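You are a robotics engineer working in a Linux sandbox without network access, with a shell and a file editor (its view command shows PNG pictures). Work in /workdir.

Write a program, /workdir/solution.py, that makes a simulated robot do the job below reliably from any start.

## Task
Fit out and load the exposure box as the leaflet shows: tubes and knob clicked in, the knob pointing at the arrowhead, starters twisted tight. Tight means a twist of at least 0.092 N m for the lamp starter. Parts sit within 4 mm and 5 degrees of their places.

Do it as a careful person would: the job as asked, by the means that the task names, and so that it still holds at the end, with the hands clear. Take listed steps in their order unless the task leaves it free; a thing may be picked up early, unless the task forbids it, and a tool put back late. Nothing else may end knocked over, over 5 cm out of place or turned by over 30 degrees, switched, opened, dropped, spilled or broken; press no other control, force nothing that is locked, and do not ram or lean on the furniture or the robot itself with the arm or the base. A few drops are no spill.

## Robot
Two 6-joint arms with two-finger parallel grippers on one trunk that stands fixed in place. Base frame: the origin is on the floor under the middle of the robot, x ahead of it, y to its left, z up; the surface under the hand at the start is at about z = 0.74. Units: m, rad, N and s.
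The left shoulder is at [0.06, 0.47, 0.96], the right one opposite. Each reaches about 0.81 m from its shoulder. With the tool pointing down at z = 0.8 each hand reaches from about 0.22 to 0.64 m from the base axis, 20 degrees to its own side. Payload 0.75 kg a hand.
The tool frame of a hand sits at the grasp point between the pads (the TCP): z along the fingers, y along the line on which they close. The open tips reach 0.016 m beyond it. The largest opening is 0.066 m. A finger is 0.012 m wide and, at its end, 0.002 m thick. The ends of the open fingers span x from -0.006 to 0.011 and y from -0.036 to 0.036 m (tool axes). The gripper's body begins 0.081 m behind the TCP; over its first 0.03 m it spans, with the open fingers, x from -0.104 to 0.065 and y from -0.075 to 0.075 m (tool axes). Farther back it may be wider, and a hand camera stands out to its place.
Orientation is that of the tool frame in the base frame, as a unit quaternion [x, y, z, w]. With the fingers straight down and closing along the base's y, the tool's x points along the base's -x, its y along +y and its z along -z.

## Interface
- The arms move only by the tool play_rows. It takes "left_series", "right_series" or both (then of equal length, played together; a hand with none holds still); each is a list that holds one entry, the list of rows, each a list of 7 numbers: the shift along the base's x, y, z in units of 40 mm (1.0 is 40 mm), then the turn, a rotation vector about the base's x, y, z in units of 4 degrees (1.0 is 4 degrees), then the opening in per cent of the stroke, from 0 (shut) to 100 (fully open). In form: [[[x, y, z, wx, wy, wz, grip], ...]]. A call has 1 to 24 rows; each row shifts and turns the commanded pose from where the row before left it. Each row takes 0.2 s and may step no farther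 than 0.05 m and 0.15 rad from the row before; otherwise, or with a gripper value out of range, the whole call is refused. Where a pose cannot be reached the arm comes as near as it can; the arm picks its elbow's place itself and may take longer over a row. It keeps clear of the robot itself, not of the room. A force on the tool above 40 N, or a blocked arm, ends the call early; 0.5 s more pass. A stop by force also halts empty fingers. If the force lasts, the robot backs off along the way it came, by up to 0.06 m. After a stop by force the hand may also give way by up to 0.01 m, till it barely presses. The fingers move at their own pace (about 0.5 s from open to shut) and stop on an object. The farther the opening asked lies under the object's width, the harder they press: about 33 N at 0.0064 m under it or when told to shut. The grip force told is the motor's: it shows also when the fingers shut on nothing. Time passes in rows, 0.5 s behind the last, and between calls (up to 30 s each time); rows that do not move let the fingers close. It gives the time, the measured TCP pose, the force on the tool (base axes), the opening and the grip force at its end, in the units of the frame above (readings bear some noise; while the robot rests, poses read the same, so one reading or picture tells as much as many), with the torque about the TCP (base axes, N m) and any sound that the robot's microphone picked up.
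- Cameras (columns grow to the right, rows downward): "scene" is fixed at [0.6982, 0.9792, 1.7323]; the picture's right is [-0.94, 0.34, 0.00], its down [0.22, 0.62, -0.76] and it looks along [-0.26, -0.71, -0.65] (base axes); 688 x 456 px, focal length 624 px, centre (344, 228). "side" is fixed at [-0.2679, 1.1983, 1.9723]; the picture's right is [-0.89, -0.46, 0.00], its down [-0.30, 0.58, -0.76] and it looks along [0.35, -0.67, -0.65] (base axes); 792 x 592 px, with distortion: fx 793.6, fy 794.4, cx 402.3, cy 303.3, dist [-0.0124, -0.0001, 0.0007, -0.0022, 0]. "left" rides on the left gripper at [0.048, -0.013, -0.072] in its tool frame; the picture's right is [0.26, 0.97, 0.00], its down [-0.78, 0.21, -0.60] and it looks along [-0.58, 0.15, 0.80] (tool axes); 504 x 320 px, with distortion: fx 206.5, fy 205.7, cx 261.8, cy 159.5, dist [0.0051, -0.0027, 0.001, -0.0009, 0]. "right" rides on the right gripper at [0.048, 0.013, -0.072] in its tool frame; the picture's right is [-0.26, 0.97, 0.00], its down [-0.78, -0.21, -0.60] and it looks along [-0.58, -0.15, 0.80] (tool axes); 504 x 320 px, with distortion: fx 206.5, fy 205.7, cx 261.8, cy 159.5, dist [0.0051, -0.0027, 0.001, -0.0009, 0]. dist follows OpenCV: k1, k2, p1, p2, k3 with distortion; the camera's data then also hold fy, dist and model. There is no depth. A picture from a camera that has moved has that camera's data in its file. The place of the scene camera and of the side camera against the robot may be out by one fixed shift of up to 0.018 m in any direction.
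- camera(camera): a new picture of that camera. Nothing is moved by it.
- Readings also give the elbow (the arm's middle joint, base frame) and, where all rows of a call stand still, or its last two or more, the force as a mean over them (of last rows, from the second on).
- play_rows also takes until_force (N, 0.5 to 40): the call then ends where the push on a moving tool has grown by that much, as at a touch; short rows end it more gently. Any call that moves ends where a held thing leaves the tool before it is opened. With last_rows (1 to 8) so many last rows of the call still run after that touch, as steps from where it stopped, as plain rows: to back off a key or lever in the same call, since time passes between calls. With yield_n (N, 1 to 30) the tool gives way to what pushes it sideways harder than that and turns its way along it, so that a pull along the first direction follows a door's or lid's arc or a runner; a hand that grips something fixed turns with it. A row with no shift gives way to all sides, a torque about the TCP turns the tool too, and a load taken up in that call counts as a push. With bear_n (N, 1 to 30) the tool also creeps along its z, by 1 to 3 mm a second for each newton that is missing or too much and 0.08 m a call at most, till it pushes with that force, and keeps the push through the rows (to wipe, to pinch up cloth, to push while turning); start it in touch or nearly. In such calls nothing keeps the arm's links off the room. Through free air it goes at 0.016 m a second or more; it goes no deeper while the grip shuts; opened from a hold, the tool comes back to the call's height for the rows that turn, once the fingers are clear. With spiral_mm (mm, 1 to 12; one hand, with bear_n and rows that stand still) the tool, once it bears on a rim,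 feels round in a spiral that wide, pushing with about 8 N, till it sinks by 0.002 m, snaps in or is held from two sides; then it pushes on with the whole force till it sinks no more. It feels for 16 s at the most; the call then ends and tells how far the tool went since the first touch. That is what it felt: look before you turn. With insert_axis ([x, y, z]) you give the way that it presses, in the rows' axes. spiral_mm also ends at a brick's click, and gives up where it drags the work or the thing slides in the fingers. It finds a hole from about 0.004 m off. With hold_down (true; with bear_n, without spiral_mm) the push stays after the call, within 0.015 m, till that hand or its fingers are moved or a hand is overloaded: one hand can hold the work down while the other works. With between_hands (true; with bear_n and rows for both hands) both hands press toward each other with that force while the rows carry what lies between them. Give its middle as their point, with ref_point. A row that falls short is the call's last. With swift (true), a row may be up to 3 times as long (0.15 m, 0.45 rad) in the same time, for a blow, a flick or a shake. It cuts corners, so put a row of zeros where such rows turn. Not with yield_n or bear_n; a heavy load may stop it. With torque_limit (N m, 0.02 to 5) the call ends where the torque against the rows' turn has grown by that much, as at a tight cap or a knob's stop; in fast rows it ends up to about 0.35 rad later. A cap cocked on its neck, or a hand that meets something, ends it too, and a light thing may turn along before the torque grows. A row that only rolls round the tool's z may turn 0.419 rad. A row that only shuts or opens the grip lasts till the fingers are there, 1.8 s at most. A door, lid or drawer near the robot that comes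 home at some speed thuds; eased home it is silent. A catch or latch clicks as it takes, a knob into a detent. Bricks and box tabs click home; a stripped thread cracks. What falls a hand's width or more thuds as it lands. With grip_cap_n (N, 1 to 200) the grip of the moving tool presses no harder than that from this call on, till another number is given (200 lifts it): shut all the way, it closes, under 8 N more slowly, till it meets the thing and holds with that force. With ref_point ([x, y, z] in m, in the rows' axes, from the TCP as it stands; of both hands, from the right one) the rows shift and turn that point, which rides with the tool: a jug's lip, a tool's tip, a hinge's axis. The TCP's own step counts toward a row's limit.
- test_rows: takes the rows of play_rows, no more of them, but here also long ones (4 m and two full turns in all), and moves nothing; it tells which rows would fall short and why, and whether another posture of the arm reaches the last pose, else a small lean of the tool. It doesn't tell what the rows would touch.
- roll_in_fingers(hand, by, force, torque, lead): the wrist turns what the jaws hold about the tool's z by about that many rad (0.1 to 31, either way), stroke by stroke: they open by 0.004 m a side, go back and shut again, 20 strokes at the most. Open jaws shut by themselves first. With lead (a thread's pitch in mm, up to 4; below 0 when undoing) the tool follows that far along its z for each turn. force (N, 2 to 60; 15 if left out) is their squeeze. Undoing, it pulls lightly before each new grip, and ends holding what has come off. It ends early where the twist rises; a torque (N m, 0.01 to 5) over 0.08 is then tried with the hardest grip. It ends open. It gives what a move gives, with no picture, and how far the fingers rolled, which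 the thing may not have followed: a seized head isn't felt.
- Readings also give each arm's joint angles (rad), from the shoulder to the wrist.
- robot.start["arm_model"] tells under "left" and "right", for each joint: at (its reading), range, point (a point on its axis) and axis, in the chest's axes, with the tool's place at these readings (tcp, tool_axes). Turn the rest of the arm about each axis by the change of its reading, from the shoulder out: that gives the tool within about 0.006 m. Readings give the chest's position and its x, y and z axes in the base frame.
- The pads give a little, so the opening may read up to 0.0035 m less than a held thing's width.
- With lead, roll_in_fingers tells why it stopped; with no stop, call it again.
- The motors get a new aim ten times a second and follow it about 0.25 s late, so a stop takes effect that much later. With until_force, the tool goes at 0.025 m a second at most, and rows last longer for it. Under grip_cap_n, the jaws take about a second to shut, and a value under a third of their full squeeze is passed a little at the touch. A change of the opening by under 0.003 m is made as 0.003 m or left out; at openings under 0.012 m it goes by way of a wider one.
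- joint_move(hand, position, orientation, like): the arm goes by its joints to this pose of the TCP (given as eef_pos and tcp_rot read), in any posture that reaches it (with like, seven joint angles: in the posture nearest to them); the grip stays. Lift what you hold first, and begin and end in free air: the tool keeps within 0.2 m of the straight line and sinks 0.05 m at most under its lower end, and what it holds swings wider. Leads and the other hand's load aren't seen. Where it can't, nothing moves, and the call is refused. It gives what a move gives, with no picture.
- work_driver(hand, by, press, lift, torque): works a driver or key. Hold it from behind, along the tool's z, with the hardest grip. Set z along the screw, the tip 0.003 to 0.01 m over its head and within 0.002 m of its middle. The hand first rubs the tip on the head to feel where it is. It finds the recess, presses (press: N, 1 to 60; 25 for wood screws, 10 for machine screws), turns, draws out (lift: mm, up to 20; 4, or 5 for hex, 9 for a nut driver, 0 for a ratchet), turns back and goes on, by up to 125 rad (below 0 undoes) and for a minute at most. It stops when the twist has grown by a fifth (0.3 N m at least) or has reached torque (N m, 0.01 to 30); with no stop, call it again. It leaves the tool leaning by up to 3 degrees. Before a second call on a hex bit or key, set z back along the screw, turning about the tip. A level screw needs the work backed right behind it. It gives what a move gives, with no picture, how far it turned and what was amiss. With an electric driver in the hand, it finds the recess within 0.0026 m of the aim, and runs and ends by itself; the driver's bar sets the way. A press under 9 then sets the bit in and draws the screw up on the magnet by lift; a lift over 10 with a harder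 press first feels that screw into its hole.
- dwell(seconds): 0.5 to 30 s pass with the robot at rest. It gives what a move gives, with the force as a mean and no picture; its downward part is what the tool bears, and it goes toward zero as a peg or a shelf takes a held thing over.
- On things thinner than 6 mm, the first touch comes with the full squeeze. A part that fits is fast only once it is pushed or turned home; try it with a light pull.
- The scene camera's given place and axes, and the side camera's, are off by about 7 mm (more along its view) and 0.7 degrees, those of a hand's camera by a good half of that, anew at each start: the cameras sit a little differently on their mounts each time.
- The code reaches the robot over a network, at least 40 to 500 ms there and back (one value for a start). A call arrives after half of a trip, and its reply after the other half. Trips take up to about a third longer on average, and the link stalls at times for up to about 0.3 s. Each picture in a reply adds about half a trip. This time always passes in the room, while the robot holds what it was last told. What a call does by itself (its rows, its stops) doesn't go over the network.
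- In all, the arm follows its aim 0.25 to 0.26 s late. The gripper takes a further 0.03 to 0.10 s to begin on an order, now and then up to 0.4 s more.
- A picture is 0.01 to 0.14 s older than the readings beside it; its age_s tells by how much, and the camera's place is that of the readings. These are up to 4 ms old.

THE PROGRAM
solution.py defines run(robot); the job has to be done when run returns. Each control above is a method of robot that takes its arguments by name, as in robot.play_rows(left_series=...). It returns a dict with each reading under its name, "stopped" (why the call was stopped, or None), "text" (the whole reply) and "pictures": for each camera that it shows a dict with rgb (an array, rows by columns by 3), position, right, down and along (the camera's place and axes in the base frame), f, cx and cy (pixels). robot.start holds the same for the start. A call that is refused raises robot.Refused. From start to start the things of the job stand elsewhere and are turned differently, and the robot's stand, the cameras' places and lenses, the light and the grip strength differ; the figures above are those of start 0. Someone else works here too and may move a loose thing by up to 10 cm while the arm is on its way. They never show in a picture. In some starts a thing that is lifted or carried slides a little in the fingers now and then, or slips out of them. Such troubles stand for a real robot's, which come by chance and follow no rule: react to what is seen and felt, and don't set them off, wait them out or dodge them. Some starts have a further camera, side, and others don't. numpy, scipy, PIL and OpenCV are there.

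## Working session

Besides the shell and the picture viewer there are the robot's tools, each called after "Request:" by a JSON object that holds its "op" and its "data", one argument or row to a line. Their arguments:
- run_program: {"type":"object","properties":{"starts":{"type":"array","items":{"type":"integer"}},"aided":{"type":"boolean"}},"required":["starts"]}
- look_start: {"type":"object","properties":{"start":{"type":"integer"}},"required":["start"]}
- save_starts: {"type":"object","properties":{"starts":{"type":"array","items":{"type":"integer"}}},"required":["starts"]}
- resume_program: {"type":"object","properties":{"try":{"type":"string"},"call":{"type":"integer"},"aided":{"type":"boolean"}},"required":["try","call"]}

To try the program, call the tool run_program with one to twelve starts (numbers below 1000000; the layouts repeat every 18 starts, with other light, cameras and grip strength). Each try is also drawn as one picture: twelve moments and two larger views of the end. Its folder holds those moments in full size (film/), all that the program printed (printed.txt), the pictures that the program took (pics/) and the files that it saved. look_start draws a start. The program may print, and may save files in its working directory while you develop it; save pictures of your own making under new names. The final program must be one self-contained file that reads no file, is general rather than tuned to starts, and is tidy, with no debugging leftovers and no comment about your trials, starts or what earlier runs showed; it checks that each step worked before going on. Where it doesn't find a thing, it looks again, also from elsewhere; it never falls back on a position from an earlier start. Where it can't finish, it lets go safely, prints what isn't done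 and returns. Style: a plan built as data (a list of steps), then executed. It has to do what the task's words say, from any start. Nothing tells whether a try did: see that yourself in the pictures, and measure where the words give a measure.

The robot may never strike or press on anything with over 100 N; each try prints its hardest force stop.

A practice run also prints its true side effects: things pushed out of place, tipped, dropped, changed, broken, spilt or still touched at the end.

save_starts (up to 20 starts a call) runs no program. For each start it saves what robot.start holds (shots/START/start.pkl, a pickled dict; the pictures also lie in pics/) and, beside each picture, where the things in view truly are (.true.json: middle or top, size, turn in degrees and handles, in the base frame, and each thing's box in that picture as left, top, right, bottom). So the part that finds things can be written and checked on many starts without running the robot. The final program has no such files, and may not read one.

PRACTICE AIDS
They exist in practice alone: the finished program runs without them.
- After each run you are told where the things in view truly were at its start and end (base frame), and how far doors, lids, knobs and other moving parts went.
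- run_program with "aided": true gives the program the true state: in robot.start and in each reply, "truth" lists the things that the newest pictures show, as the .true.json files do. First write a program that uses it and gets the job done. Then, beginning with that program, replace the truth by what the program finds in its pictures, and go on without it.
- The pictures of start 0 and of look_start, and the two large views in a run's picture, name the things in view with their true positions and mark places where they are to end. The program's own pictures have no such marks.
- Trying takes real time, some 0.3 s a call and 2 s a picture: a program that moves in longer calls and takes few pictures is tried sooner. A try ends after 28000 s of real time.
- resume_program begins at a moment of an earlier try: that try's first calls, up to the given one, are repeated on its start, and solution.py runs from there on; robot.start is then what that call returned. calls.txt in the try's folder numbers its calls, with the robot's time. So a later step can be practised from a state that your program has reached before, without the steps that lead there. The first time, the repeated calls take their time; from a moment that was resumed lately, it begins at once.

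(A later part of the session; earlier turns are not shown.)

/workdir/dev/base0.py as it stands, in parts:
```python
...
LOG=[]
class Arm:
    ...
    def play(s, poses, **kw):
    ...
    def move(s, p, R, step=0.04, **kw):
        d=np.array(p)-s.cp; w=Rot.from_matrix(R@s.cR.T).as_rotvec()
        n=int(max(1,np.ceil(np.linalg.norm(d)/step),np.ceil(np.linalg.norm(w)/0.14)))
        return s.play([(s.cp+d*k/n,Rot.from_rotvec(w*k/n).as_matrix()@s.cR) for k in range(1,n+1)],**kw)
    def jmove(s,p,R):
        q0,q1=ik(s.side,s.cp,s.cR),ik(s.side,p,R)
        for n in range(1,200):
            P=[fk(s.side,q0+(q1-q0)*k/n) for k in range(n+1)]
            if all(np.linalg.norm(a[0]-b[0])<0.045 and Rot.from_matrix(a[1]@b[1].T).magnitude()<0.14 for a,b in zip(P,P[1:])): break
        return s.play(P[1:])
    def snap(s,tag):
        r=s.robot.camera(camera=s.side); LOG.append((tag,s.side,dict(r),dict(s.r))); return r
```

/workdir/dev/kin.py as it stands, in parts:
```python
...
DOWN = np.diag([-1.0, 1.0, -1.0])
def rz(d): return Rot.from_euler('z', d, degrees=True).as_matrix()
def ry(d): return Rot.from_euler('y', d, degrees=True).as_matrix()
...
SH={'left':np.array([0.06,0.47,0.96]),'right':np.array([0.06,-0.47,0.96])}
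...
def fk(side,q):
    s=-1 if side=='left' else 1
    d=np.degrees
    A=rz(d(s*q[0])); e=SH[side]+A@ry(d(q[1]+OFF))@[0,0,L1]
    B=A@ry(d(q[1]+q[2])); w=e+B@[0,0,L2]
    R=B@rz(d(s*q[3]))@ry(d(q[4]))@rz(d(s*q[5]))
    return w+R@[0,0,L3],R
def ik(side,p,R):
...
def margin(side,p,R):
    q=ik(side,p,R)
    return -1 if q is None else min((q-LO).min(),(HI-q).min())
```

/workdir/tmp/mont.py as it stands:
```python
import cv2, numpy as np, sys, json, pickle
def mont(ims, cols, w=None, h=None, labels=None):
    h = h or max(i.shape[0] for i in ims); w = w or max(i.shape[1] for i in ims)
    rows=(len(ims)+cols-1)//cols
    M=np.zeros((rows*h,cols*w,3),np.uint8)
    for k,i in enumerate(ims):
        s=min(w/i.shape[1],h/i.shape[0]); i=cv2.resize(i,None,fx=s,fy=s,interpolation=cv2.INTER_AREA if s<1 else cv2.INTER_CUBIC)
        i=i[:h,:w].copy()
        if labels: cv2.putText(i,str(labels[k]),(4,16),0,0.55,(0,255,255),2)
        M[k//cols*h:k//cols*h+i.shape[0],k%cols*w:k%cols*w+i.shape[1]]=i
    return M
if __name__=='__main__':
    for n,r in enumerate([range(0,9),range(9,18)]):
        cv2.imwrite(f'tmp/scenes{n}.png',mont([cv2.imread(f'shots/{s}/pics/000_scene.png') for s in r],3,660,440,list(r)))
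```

View /workdir/tmp/a.png

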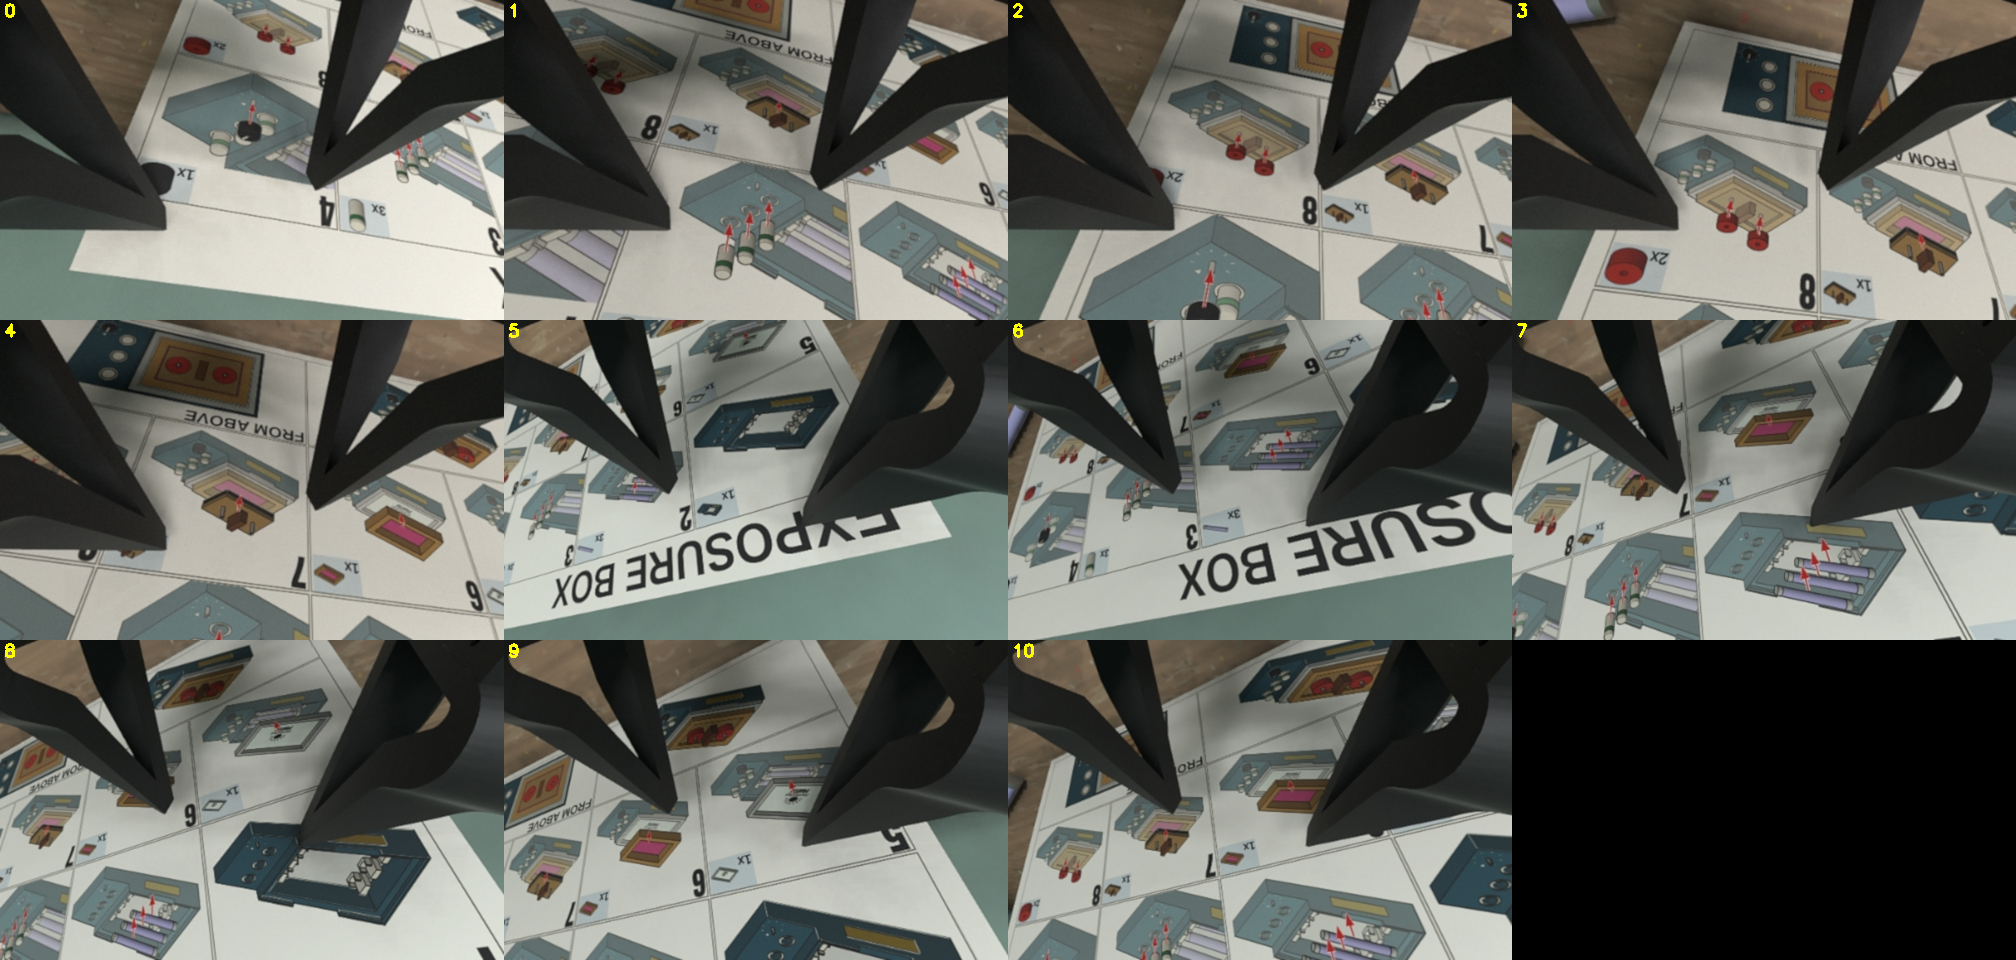

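```bash
cd /workdir; python3 - <<'E'
import pickle,cv2,sys
sys.path.insert(0,'tmp')
from mont import mont
L=pickle.load(open('runs/004_start1/log.pkl','rb'))
ims=[l[2]['pictures'][l[1]]['rgb'][:,:,::-1] for l in L]
def crop(k,x0,y0,x1,y1): # coordinates in the flipped picture
    return ims[k][320-y1:320-y0,504-x1:504-x0]
c=[crop(8,195,40,345,125),crop(9,195,100,345,190),crop(3,190,25,400,140),crop(0,150,60,330,190),crop(1,165,150,360,290),crop(7,185,180,400,305),crop(4,355,140,490,250),crop(4,50,0,280,110),crop(9,150,20,280,120)]
cv2.imwrite('tmp/a.png',mont(c,3,600,380))
E
```

```text
(no output)
```

View /workdir/tmp/a.png

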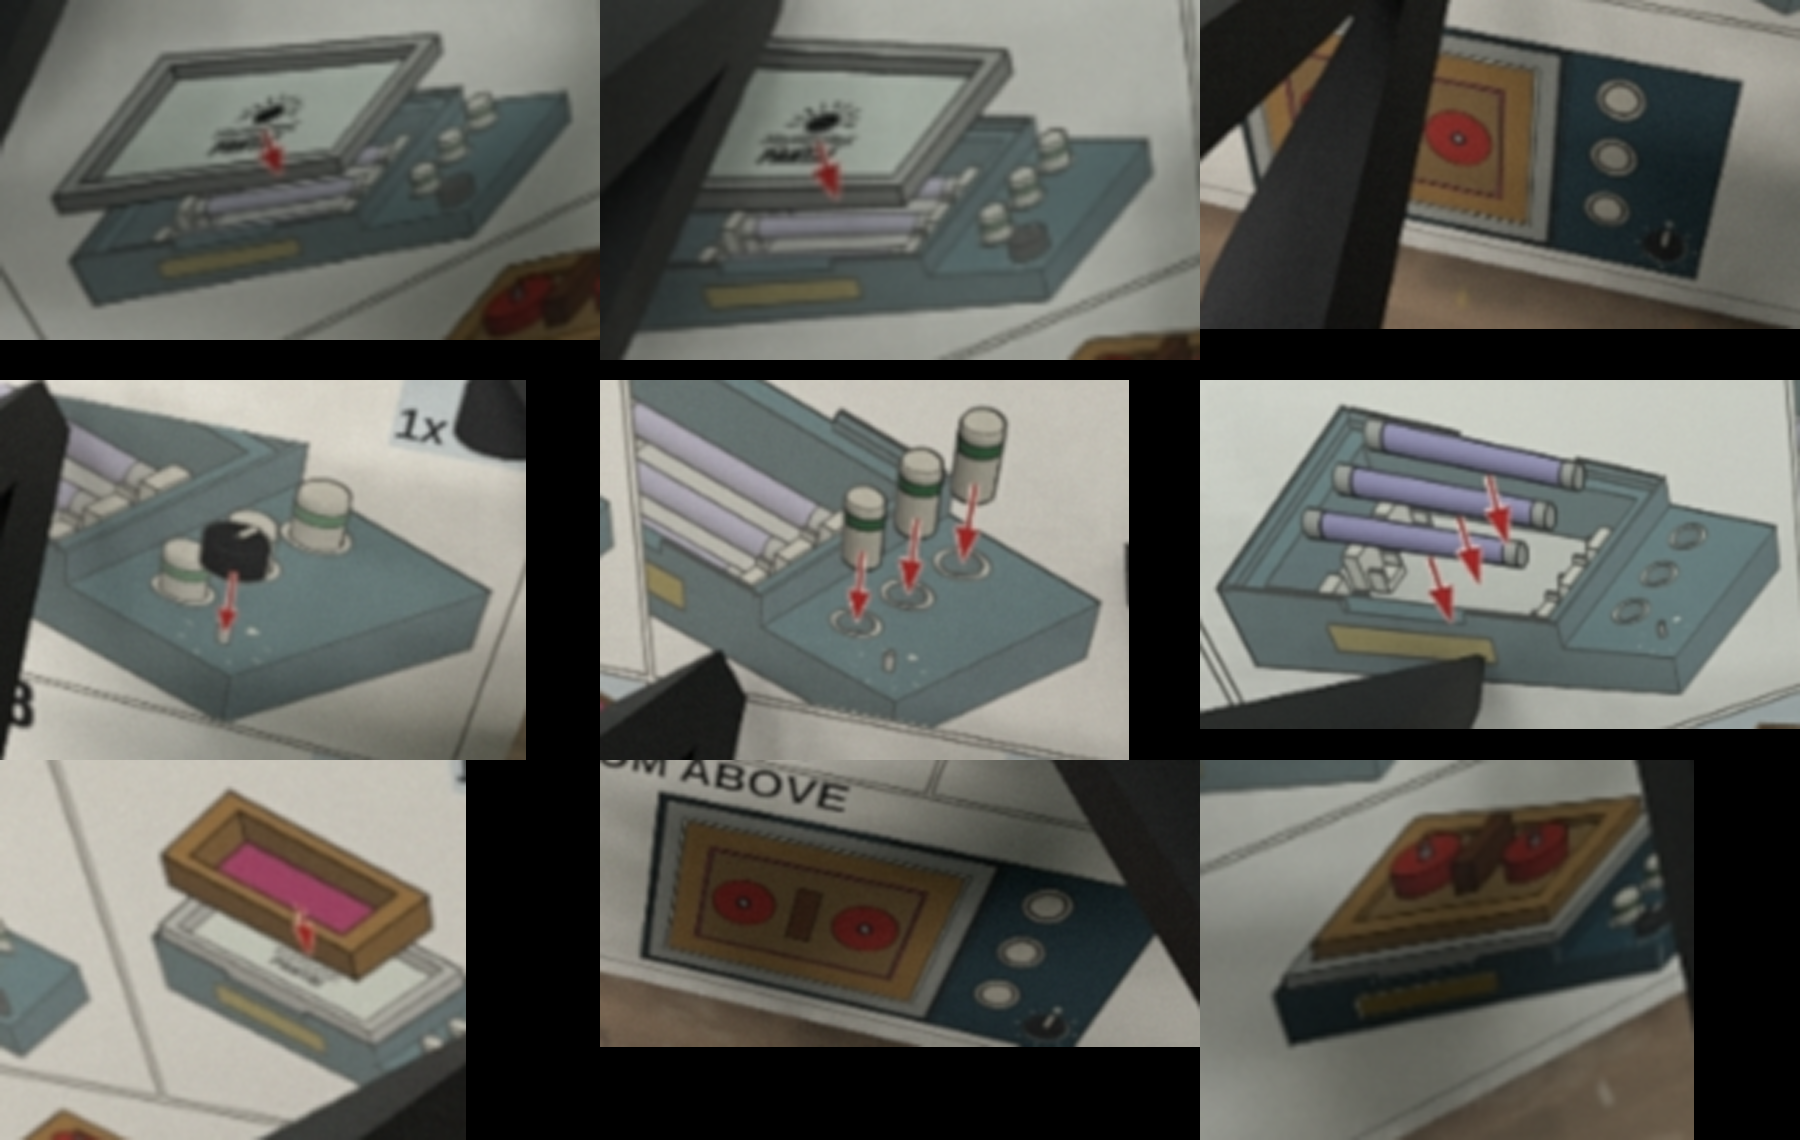

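```bash
cd /workdir
cat >> dev/base0.py <<'E'
def cam_mount(side):
    sg=1 if side=='right' else -1
    return np.array([0.048,sg*0.013,-0.072]), np.array([-0.58,-sg*0.15,0.80])
def look(A,target,dist,yaw,tilt,tag,aim=None):
    """tool = rz(yaw) ry(tilt) DOWN; tilt>0 turns the camera toward straight down"""
    R=rz(yaw)@ry(tilt)@DOWN; o,a=cam_mount(A.side)
    a=np.array([-0.45,a[1],0.88]) if aim is None else aim
    p=np.array(target)-R@a/np.linalg.norm(a)*dist-R@o
    m=margin(A.side,p,R)
    if m<0.02: print('skip',tag,p,m); return
    if np.linalg.norm(p[:2]-A.cp[:2])>0.06 or Rot.from_matrix(R@A.cR.T).magnitude()>0.3:
        if A.cp[2]<0.86 and margin(A.side,[*A.cp[:2],0.87],A.cR)>0: A.move([*A.cp[:2],0.87],A.cR)
        if p[2]<0.86 and margin(A.side,[*p[:2],0.87],R)>0: A.jmove([*p[:2],0.87],R)
    A.jmove(p,R); A.snap(tag)
E
cat > dev/e3.py <<'E'
def run(robot):
    L,R=Arm(robot,'left'),Arm(robot,'right')
    T=robot.start['truth']
    g=lambda n:[np.array(t['centre']) for t in T if n in t['name']]
    b=g('exposure box')[0]
    L.move([0.3,0.4,1.0],DOWN)
    pan=b+[0,-0.11,0.01]; well=b+[0,0.045,0]
    look(R,pan,0.17,0,20,'panel'); look(R,pan,0.17,90,20,'panel'); look(R,pan+[-0.06,-0.02,0],0.14,30,10,'shaft'); look(R,pan+[0,0.02,0],0.135,70,0,'socket')
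    look(R,b,0.28,60,20,'box'); look(R,well+[0,-0.05,0],0.17,90,0,'well'); look(R,well,0.17,0,10,'well')
    for s in g('starter'):
        for yaw in(0,100): look(R,s,0.135,yaw,0,'starter')
    for yaw,t in((0,15),(90,-15)): look(R,g('knob')[0],0.135,yaw,t,'knob')
    for yaw,t in((0,15),(90,-15)): look(R,g('tube rest')[0],0.17,yaw,t,'rest')
    for yaw,t in((0,15),(90,-15)): look(R,g('pad')[0],0.18,yaw,t,'pad')
    look(R,g('weight')[1],0.135,0,0,'weight')
    R.jmove([0.3,-0.4,1.0],DOWN)
    look(L,well,0.19,-90,15,'well'); look(L,well+[0,0.05,0],0.16,-150,0,'well'); look(L,well+[0,0.05,0],0.16,-20,0,'well'); look(L,well+[0,-0.05,0],0.15,-90,-10,'well')
    for yaw,t in((0,15),(-90,-15)): look(L,g('glass')[0],0.2,yaw,t,'glass')
    for yaw,t in((0,15),(-90,-15)): look(L,g('screen')[0],0.2,yaw,t,'screen')
    L.jmove([0.3,0.4,1.0],DOWN)
    pickle.dump(LOG,open('log.pkl','wb'))
E
cat dev/kin.py dev/base0.py dev/e3.py > solution.py
```

```text
(no output)
```

Request:
{"op": "run_program", "data": {
  "starts": [1],
  "aided": true
}}

```text
start 1: the program ran to its end; ended at 170 s after 99 calls; force stops 0; side effects: none; picture: runs/005_start1/film.png
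truly, at the start (base frame, m): framed glass middle [0.539, 0.394, 0.749], turned 14.0 degrees; pink coated screen middle [0.288, 0.298, 0.754], turned -114.0 degrees; pressure pad middle [0.252, -0.292, 0.765], turned -92.0 degrees; red ring weight middle [0.253, -0.405, 0.75], turned -91.0 degrees; red ring weight middle [0.388, -0.385, 0.75], turned -72.0 degrees; lamp tube middle [0.45, -0.306, 0.753], turned -90.0 degrees; lamp starter middle [0.529, -0.138, 0.75], turned 102.0 degrees; lamp tube middle [0.486, -0.307, 0.753], turned -90.0 degrees; lamp starter middle [0.454, -0.206, 0.758], turned -117.0 degrees; lamp tube middle [0.632, -0.306, 0.748], turned 110.0 degrees; lamp starter middle [0.386, -0.227, 0.75], turned -9.0 degrees; timer knob middle [0.484, -0.479, 0.748], turned -92.0 degrees; exposure box middle [0.385, 0.001, 0.767], turned -90.0 degrees; tube rest middle [0.487, -0.307, 0.746], turned -90.0 degrees; exposure leaflet middle [0.665, 0.037, 0.873], turned -93.0 degrees
truly, at the end (base frame, m): framed glass middle [0.539, 0.394, 0.749], turned 14.0 degrees; pink coated screen middle [0.288, 0.298, 0.754], turned -114.0 degrees; pressure pad middle [0.252, -0.292, 0.765], turned -92.0 degrees; red ring weight middle [0.253, -0.405, 0.75], turned -91.0 degrees; red ring weight middle [0.388, -0.385, 0.75], turned -72.0 degrees; lamp tube middle [0.45, -0.306, 0.753], turned -90.0 degrees; lamp starter middle [0.529, -0.138, 0.75], turned 102.0 degrees; lamp tube middle [0.486, -0.307, 0.753], turned -90.0 degrees; lamp starter middle [0.532, -0.219, 0.758], turned -122.0 degrees; lamp tube middle [0.632, -0.306, 0.748], turned 110.0 degrees; lamp starter middle [0.386, -0.227, 0.75], turned -9.0 degrees; timer knob middle [0.484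, -0.479, 0.748], turned -92.0 degrees; tube rest middle [0.487, -0.307, 0.746], turned -90.0 degrees
0.1 1.6 0.1] F [ 8.   3.7 -1.5] 0.066 None []
right cmd [ 0.238  -0.3463  0.84  ] err [1.2 1.3 7.3] rot [0.6 0.3 0.3] F [0.8 1.4 5.3] 0.066 None []
right cmd [ 0.238  -0.3463  0.87  ] err [-4.1 -0.9 -3.9] rot [-0.   1.9  0.1] F [-0.7  0.6 -8.1] 0.066 None []
right cmd [ 0.3752 -0.3777  0.87  ] err [-3.5  1.4  1.8] rot [ 0.6 -0.3  0.6] F [-8.9 -1.3 -0.6] 0.066 None []
right cmd [ 0.3752 -0.3777  0.7968] err [2.  1.8 7.4] rot [ 0.3 -0.9  0. ] F [ 2.8 -1.   3.9] 0.066 None []
right cmd [ 0.3 -0.4  1. ] err [-0.3  2.4 -6.1] rot [-0.1  0.8  0.2] F [-0.7  1.1 -5.3] 0.066 None []
left cmd [0.3695 0.0576 0.8687] err [-1.2  2.7  3.4] rot [-0.2  1.5  0.7] F [-9.9 15.9 -0.8] 0.066 None []
left cmd [0.4003 0.1175 0.87  ] err [ -3.    3.3 -12.6] rot [2.6 2.8 0.3] F [ 10.7 -12.3  -1.5] 0.066 None []
left cmd [0.4003 0.1175 0.8358] err [-1.3  1.1  7.9] rot [0.7 1.3 0.3] F [ 1.5 -2.3  3.6] 0.066 None []
left cmd [0.4003 0.1175 0.87  ] err [ -5.5   5.3 -18. ] rot [2.7 3.1 0.2] F [-0.7  0.8 -6.3] 0.066 None []
left cmd [0.3587 0.0939 0.87  ] err [ -1.4   3.9 -12.1] rot [ 0.7  1.6 -0. ] F [  9.6 -11.1  -2. ] 0.066 None []
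left cmd [0.3587 0.0939 0.8358] err [0.1 0.4 8.2] rot [-0.9  0.   0.1] F [ 1.7 -1.9  4.4] 0.066 None []
left cmd [0.3587 0.0939 0.87  ] err [ -4.6   6.  -16.5] rot [1.  1.8 0.1] F [-0.6  1.  -5. ] 0.066 None []
left cmd [0.3755 0.0256 0.87  ] err [-1.5  4.9  1.8] rot [0.4 1.6 0.3] F [-9.3 11.9  0.2] 0.066 None []
left cmd [0.3755 0.0256 0.8227] err [0.5 2.  7. ] rot [-0.1  1.4 -0. ] F [ 2.3 -2.7  3.3] 0.066 None []
left cmd [0.3755 0.0256 0.87  ] err [ -4.5   6.2 -21.5] rot [ 1.8  3.1 -0.3] F [-0.9  0.5 -5.4] 0.066 None []
left cmd [0.5253 0.377  0.8604] err [-3.5 -0.6  0.1] rot [-0.7  0.4 -0.3] F [-13.3   1.9  -2.5] 0.066 None []
left cmd [0.522  0.4615 0.87  ] err [ -4.4  -0.5 -10.3] rot [-0.7  3.7 -0.1] F [14.4  1.5 -2.5] 0.066 None []
left cmd [0.522  0.4615 0.8386] err [-1.  -0.2  8.4] rot [-0.5  1.4 -0.1] F [3.  0.8 3.6] 0.066 None []
left cmd [0.522  0.4615 0.87  ] err [ -7.6  -1.5 -15.1] rot [-0.9  3.8 -0. ] F [-0.8 -0.3 -5.7] 0.066 None []
left cmd [0.2743 0.281  0.8654] err [-1.4  2.2  1.6] rot [0.  0.9 0.2] F [ 8.4 -5.6 -2.6] 0.066 None []
left cmd [0.271  0.3655 0.87  ] err [-2.  -0.1  4.6] rot [-0.2  2.5 -0.2] F [ 9.1 -2.5 -1.1] 0.066 None []
left cmd [0.271  0.3655 0.8436] err [-0.8 -0.2 11.1] rot [-0.4  0.8 -0.3] F [ 1.4 -0.7  5.4] 0.066 None []
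left cmd [0.3 0.4 1. ] err [-1.6 -0.3 -0.8] rot [-0.7  1.1  0.1] F [ 0.9  1.3 -7.2] 0.066 None []
```

```bash
cd /workdir; grep skip runs/005_start1/printed.txt; python3 - <<'E'
import pickle,cv2,sys
sys.path.insert(0,'tmp')
from mont import mont
L=pickle.load(open('runs/005_start1/log.pkl','rb'))
ims=[l[2]['pictures'][l[1]]['rgb'][:,:,::-1] for l in L]
print(len(ims))
lab=[f'{i} {l[0]}' for i,l in enumerate(L)]
cv2.imwrite('tmp/a.png',mont(ims[:16],4,504,320,lab[:16]))
cv2.imwrite('tmp/b.png',mont(ims[16:],4,504,320,lab[16:]))
E
```

```text
skip box [0.353  0.0037 0.9576] -1
skip well [0.3704 0.0585 0.8484] -1
26
```

View /workdir/tmp/a.png

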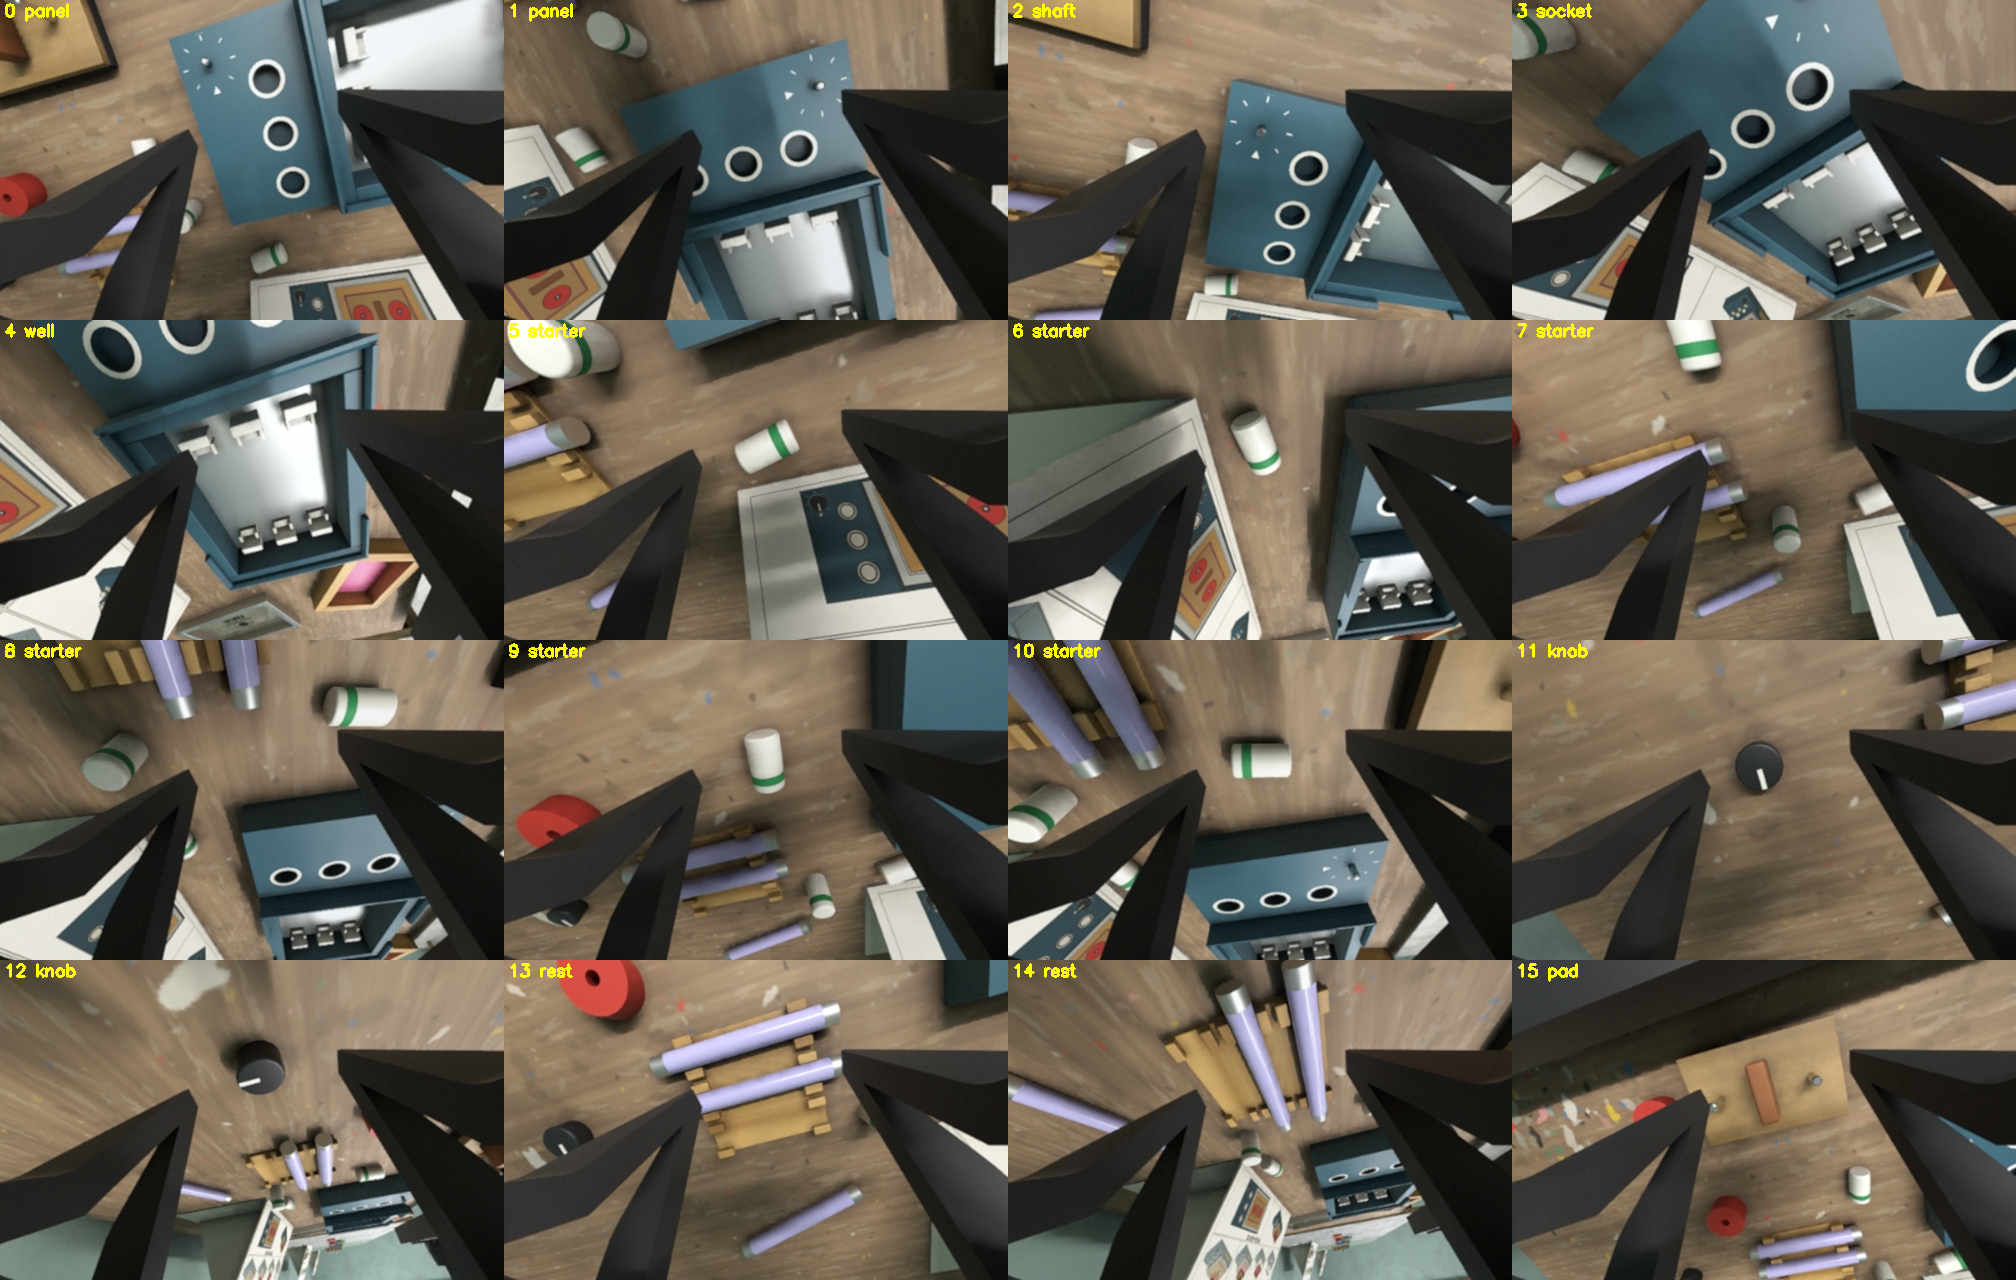

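View /workdir/tmp/b.png

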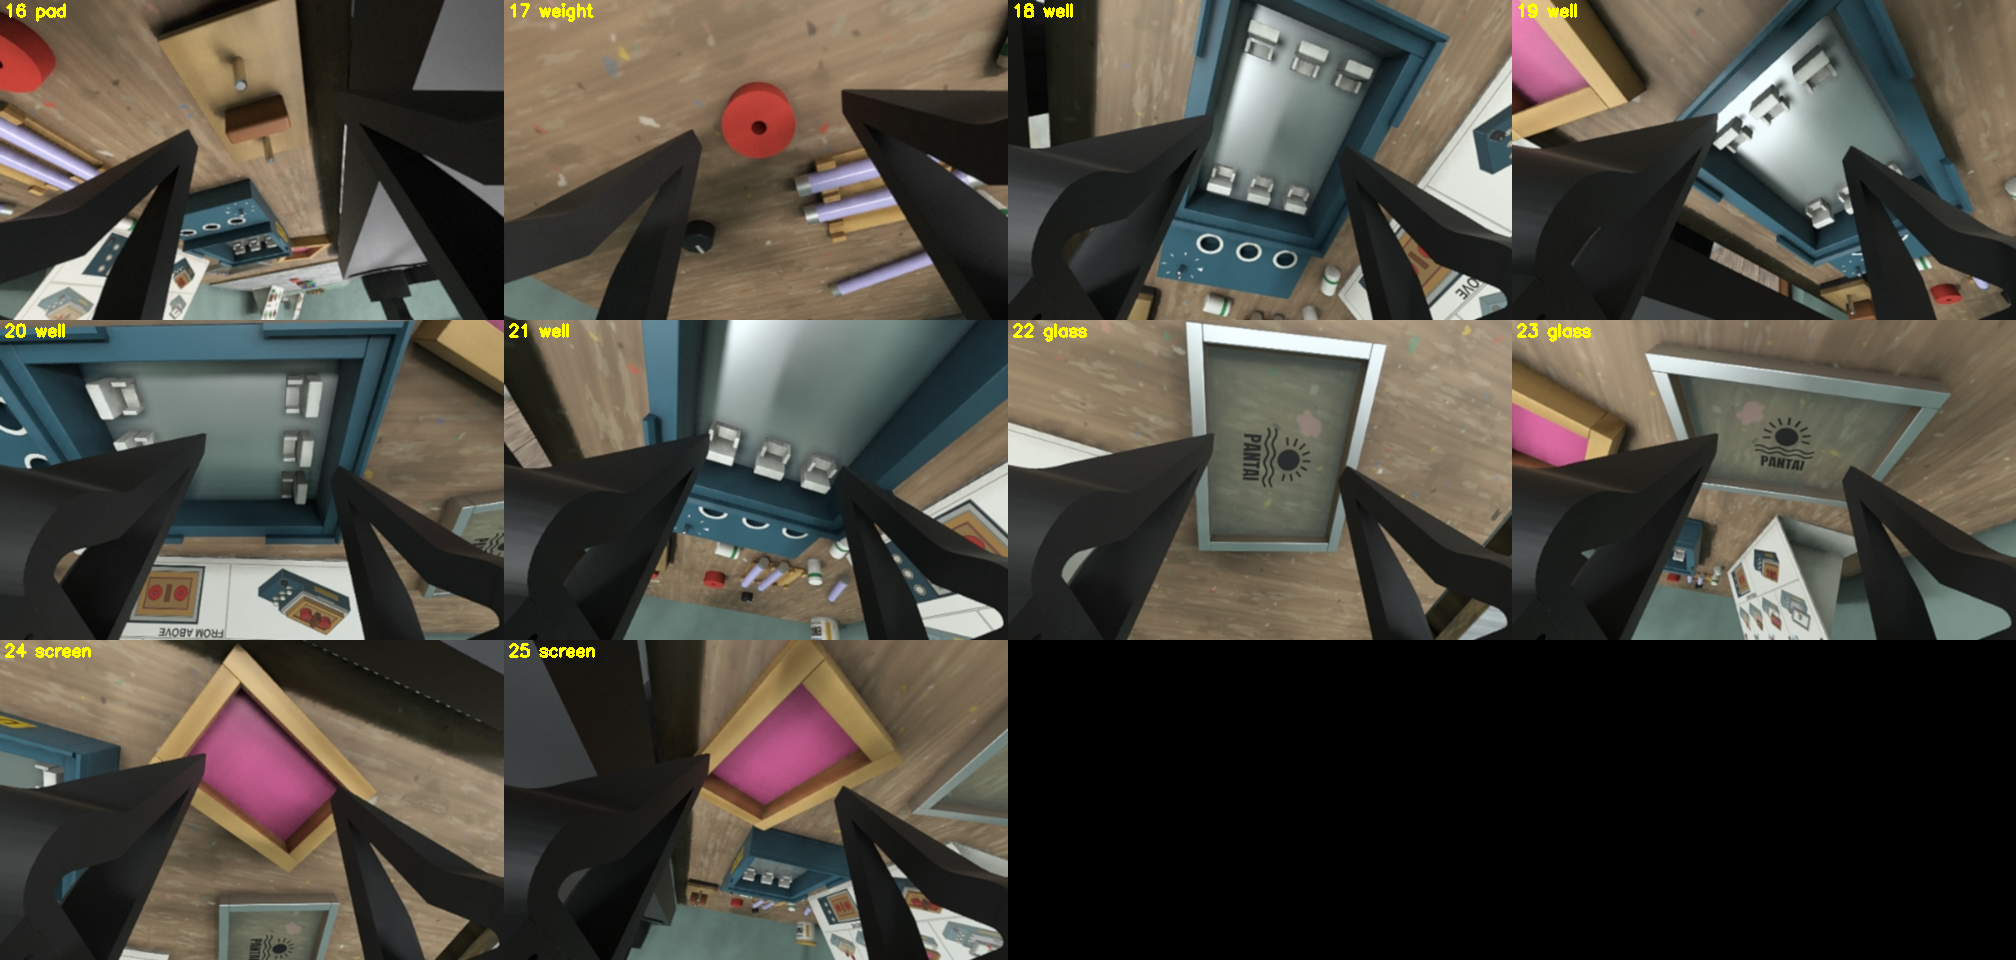

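```bash
cd /workdir; ls -l --time-style=full-iso runs/005_start1/solution.py runs/005_start1/printed.txt runs/005_start1/pics/000_left.png runs/005_start1/film.png solution.py; python3 - <<'E'
import pickle,cv2,sys,numpy as np
sys.path.insert(0,'tmp')
from mont import mont
L=pickle.load(open('runs/005_start1/log.pkl','rb'))
ims=[(255*(l[2]['pictures'][l[1]]['rgb'][:,:,::-1]/255)**0.7).astype(np.uint8) for l in L]
def crop(k,x0,y0,x1,y1): return ims[k][y0:y1,x0:x1]
c=[crop(20,0,0,180,140),crop(20,250,0,430,140),crop(21,190,90,350,200),crop(2,215,75,345,195),crop(4,250,0,400,130),crop(19,200,30,340,160)]
cv2.imwrite('tmp/a.png',mont(c,3,600,480))
E
```

```text
-rw-r--r-- 1 agent agent 1745303 1970-01-01 00:00:00.000000000 +0000 runs/005_start1/film.png
-rw-r--r-- 1 agent agent  215996 1970-01-01 00:00:00.000000000 +0000 runs/005_start1/pics/000_left.png
-rw-r--r-- 1 agent agent    8056 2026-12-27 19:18:56.805136783 +0000 runs/005_start1/printed.txt
-rw-r--r-- 1 agent agent    5446 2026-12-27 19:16:03.718547120 +0000 runs/005_start1/solution.py
-rw-r--r-- 1 agent agent    5446 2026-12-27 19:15:43.417316079 +0000 solution.py
```

View /workdir/tmp/a.png

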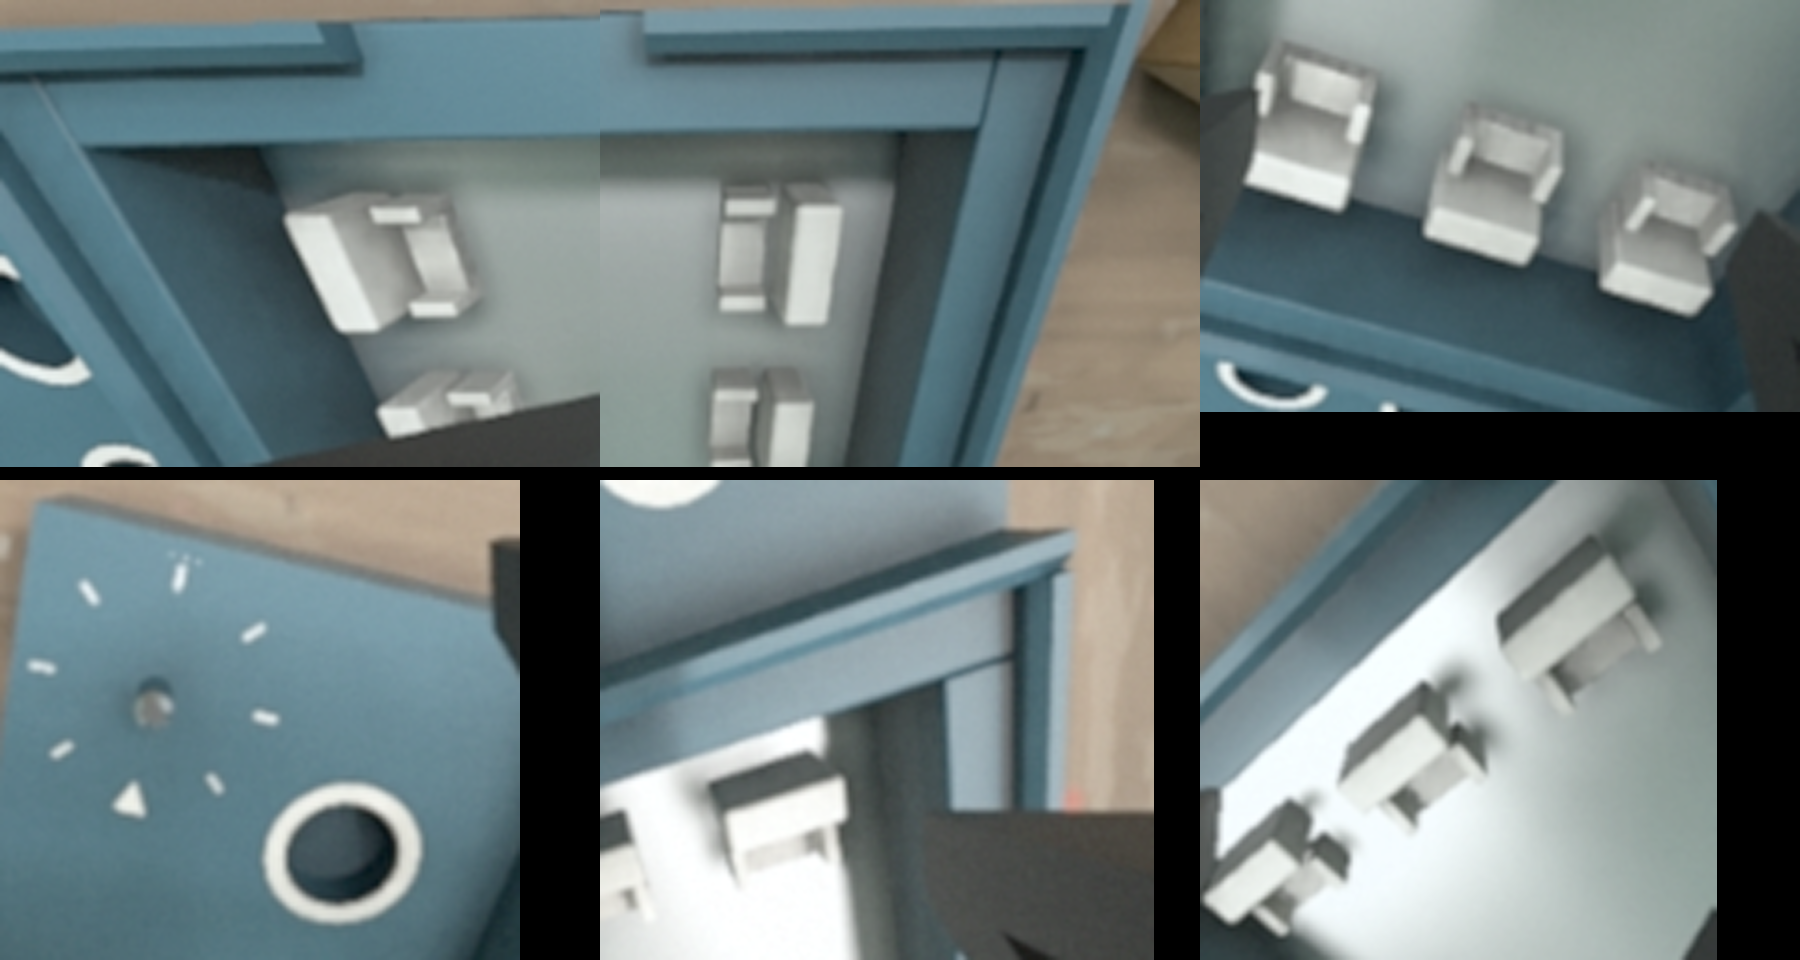

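```bash
cd /workdir
cat > dev/rec.py <<'E'
import pickle as _pk
class Rec:
    """development only: records every call and reply"""
    def __init__(s,robot):
        s._r=robot; s.start=robot.start; s.Refused=robot.Refused; s.log=[('start',{},s._strip(robot.start),None)]; s.tag=None
    def _strip(s,r):
        r=dict(r)
        if r.get('pictures'): r['pictures']={c:{k:v for k,v in p.items() if k!='rgb'} for c,p in r['pictures'].items()}
        return r
    def __getattr__(s,name):
        f=getattr(s._r,name)
        def call(**kw):
            r=f(**kw); s.log.append((name,kw,s._strip(r),s.tag)); s.tag=None; return r
        return call
    def save(s): _pk.dump(s.log,open('log.pkl','wb'))
E
cat > dev/e4.py <<'E'
def run(robot):
    robot=Rec(robot)
    try: main(robot)
    finally: robot.save()
def main(robot):
    import builtins
    L,R=Arm(robot,'left'),Arm(robot,'right')
    T=robot.start['truth']
    b=[np.array(t['centre']) for t in T if 'box' in t['name']][0]
    rng=np.random.default_rng(int(abs(robot.start['left_eef_pos'][1])*1e4))
    L.jmove([0.42,0.42,0.9],DOWN); R.jmove([0.42,-0.42,0.9],DOWN)
    for A in (R,L):
        for g in (100,60,30,0):
            A.grip=g; A.play([(A.cp,A.cR)]*2); robot.tag=('fingers',); A.snap('f')
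        A.grip=100; A.play([(A.cp,A.cR)])
    for A,sg in((R,-1),(L,1)):
        n=0
        while n<12:
            tgt=b+[rng.uniform(-.03,.03),rng.uniform(-.1,0) if sg<0 else rng.uniform(-.05,.08),0]
            yaw=-sg*rng.uniform(-20,170); lean=rng.uniform(-10,35)
            d=tgt[:2]-SH[A.side][:2]; az=np.degrees(np.arctan2(d[1],d[0]))+rng.uniform(-40,40)
            Rt=rz(az)@ry(-lean)@rz(yaw-az)@DOWN
            o,a=cam_mount(A.side); a=np.array([-0.42,a[1],0.9]); 
            if (Rt@a)[2]>-0.75: continue
            p=tgt-Rt@a*rng.uniform(0.15,0.24)-Rt@o
            if p[2]<0.835 or margin(A.side,p,Rt)<0.05 or margin(A.side,p+[0,0,0.03],Rt)<0.03: continue
            q0,q1=ik(A.side,A.cp,A.cR),ik(A.side,p,Rt)
            if min(fk(A.side,q0+(q1-q0)*t)[0][2] for t in np.linspace(0,1,20))<0.83: continue
            A.jmove(p,Rt); robot.tag=('box',A.cp,A.cR); A.snap('b'); n+=1
            if n%4==0:
                A.move(p+[0,0,0.03],Rt); robot.tag=('box',A.cp,A.cR); A.snap('b'); A.move(p,Rt); robot.tag=('box',A.cp,A.cR); A.snap('b')
        q=ik(A.side,A.cp,A.cR); A.jmove([0.5,sg*0.3,0.88],DOWN)
        if sg<0:
            q=ik(A.side,A.cp,A.cR)
            for j in range(6):
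                for s in [1]*4+[-1]*6:
                    q[j]+=s*0.012; A.play([fk(A.side,q)])
        A.jmove([0.3,sg*0.4,1.0],DOWN)
E
cat dev/kin.py dev/base0.py dev/rec.py dev/e4.py > solution.py; sed -i "s/^        print(s.side,'cmd'.*/        if extra or r['stopped']: print(s.side,r['stopped'],extra)/" solution.py
```

```text
(no output)
```

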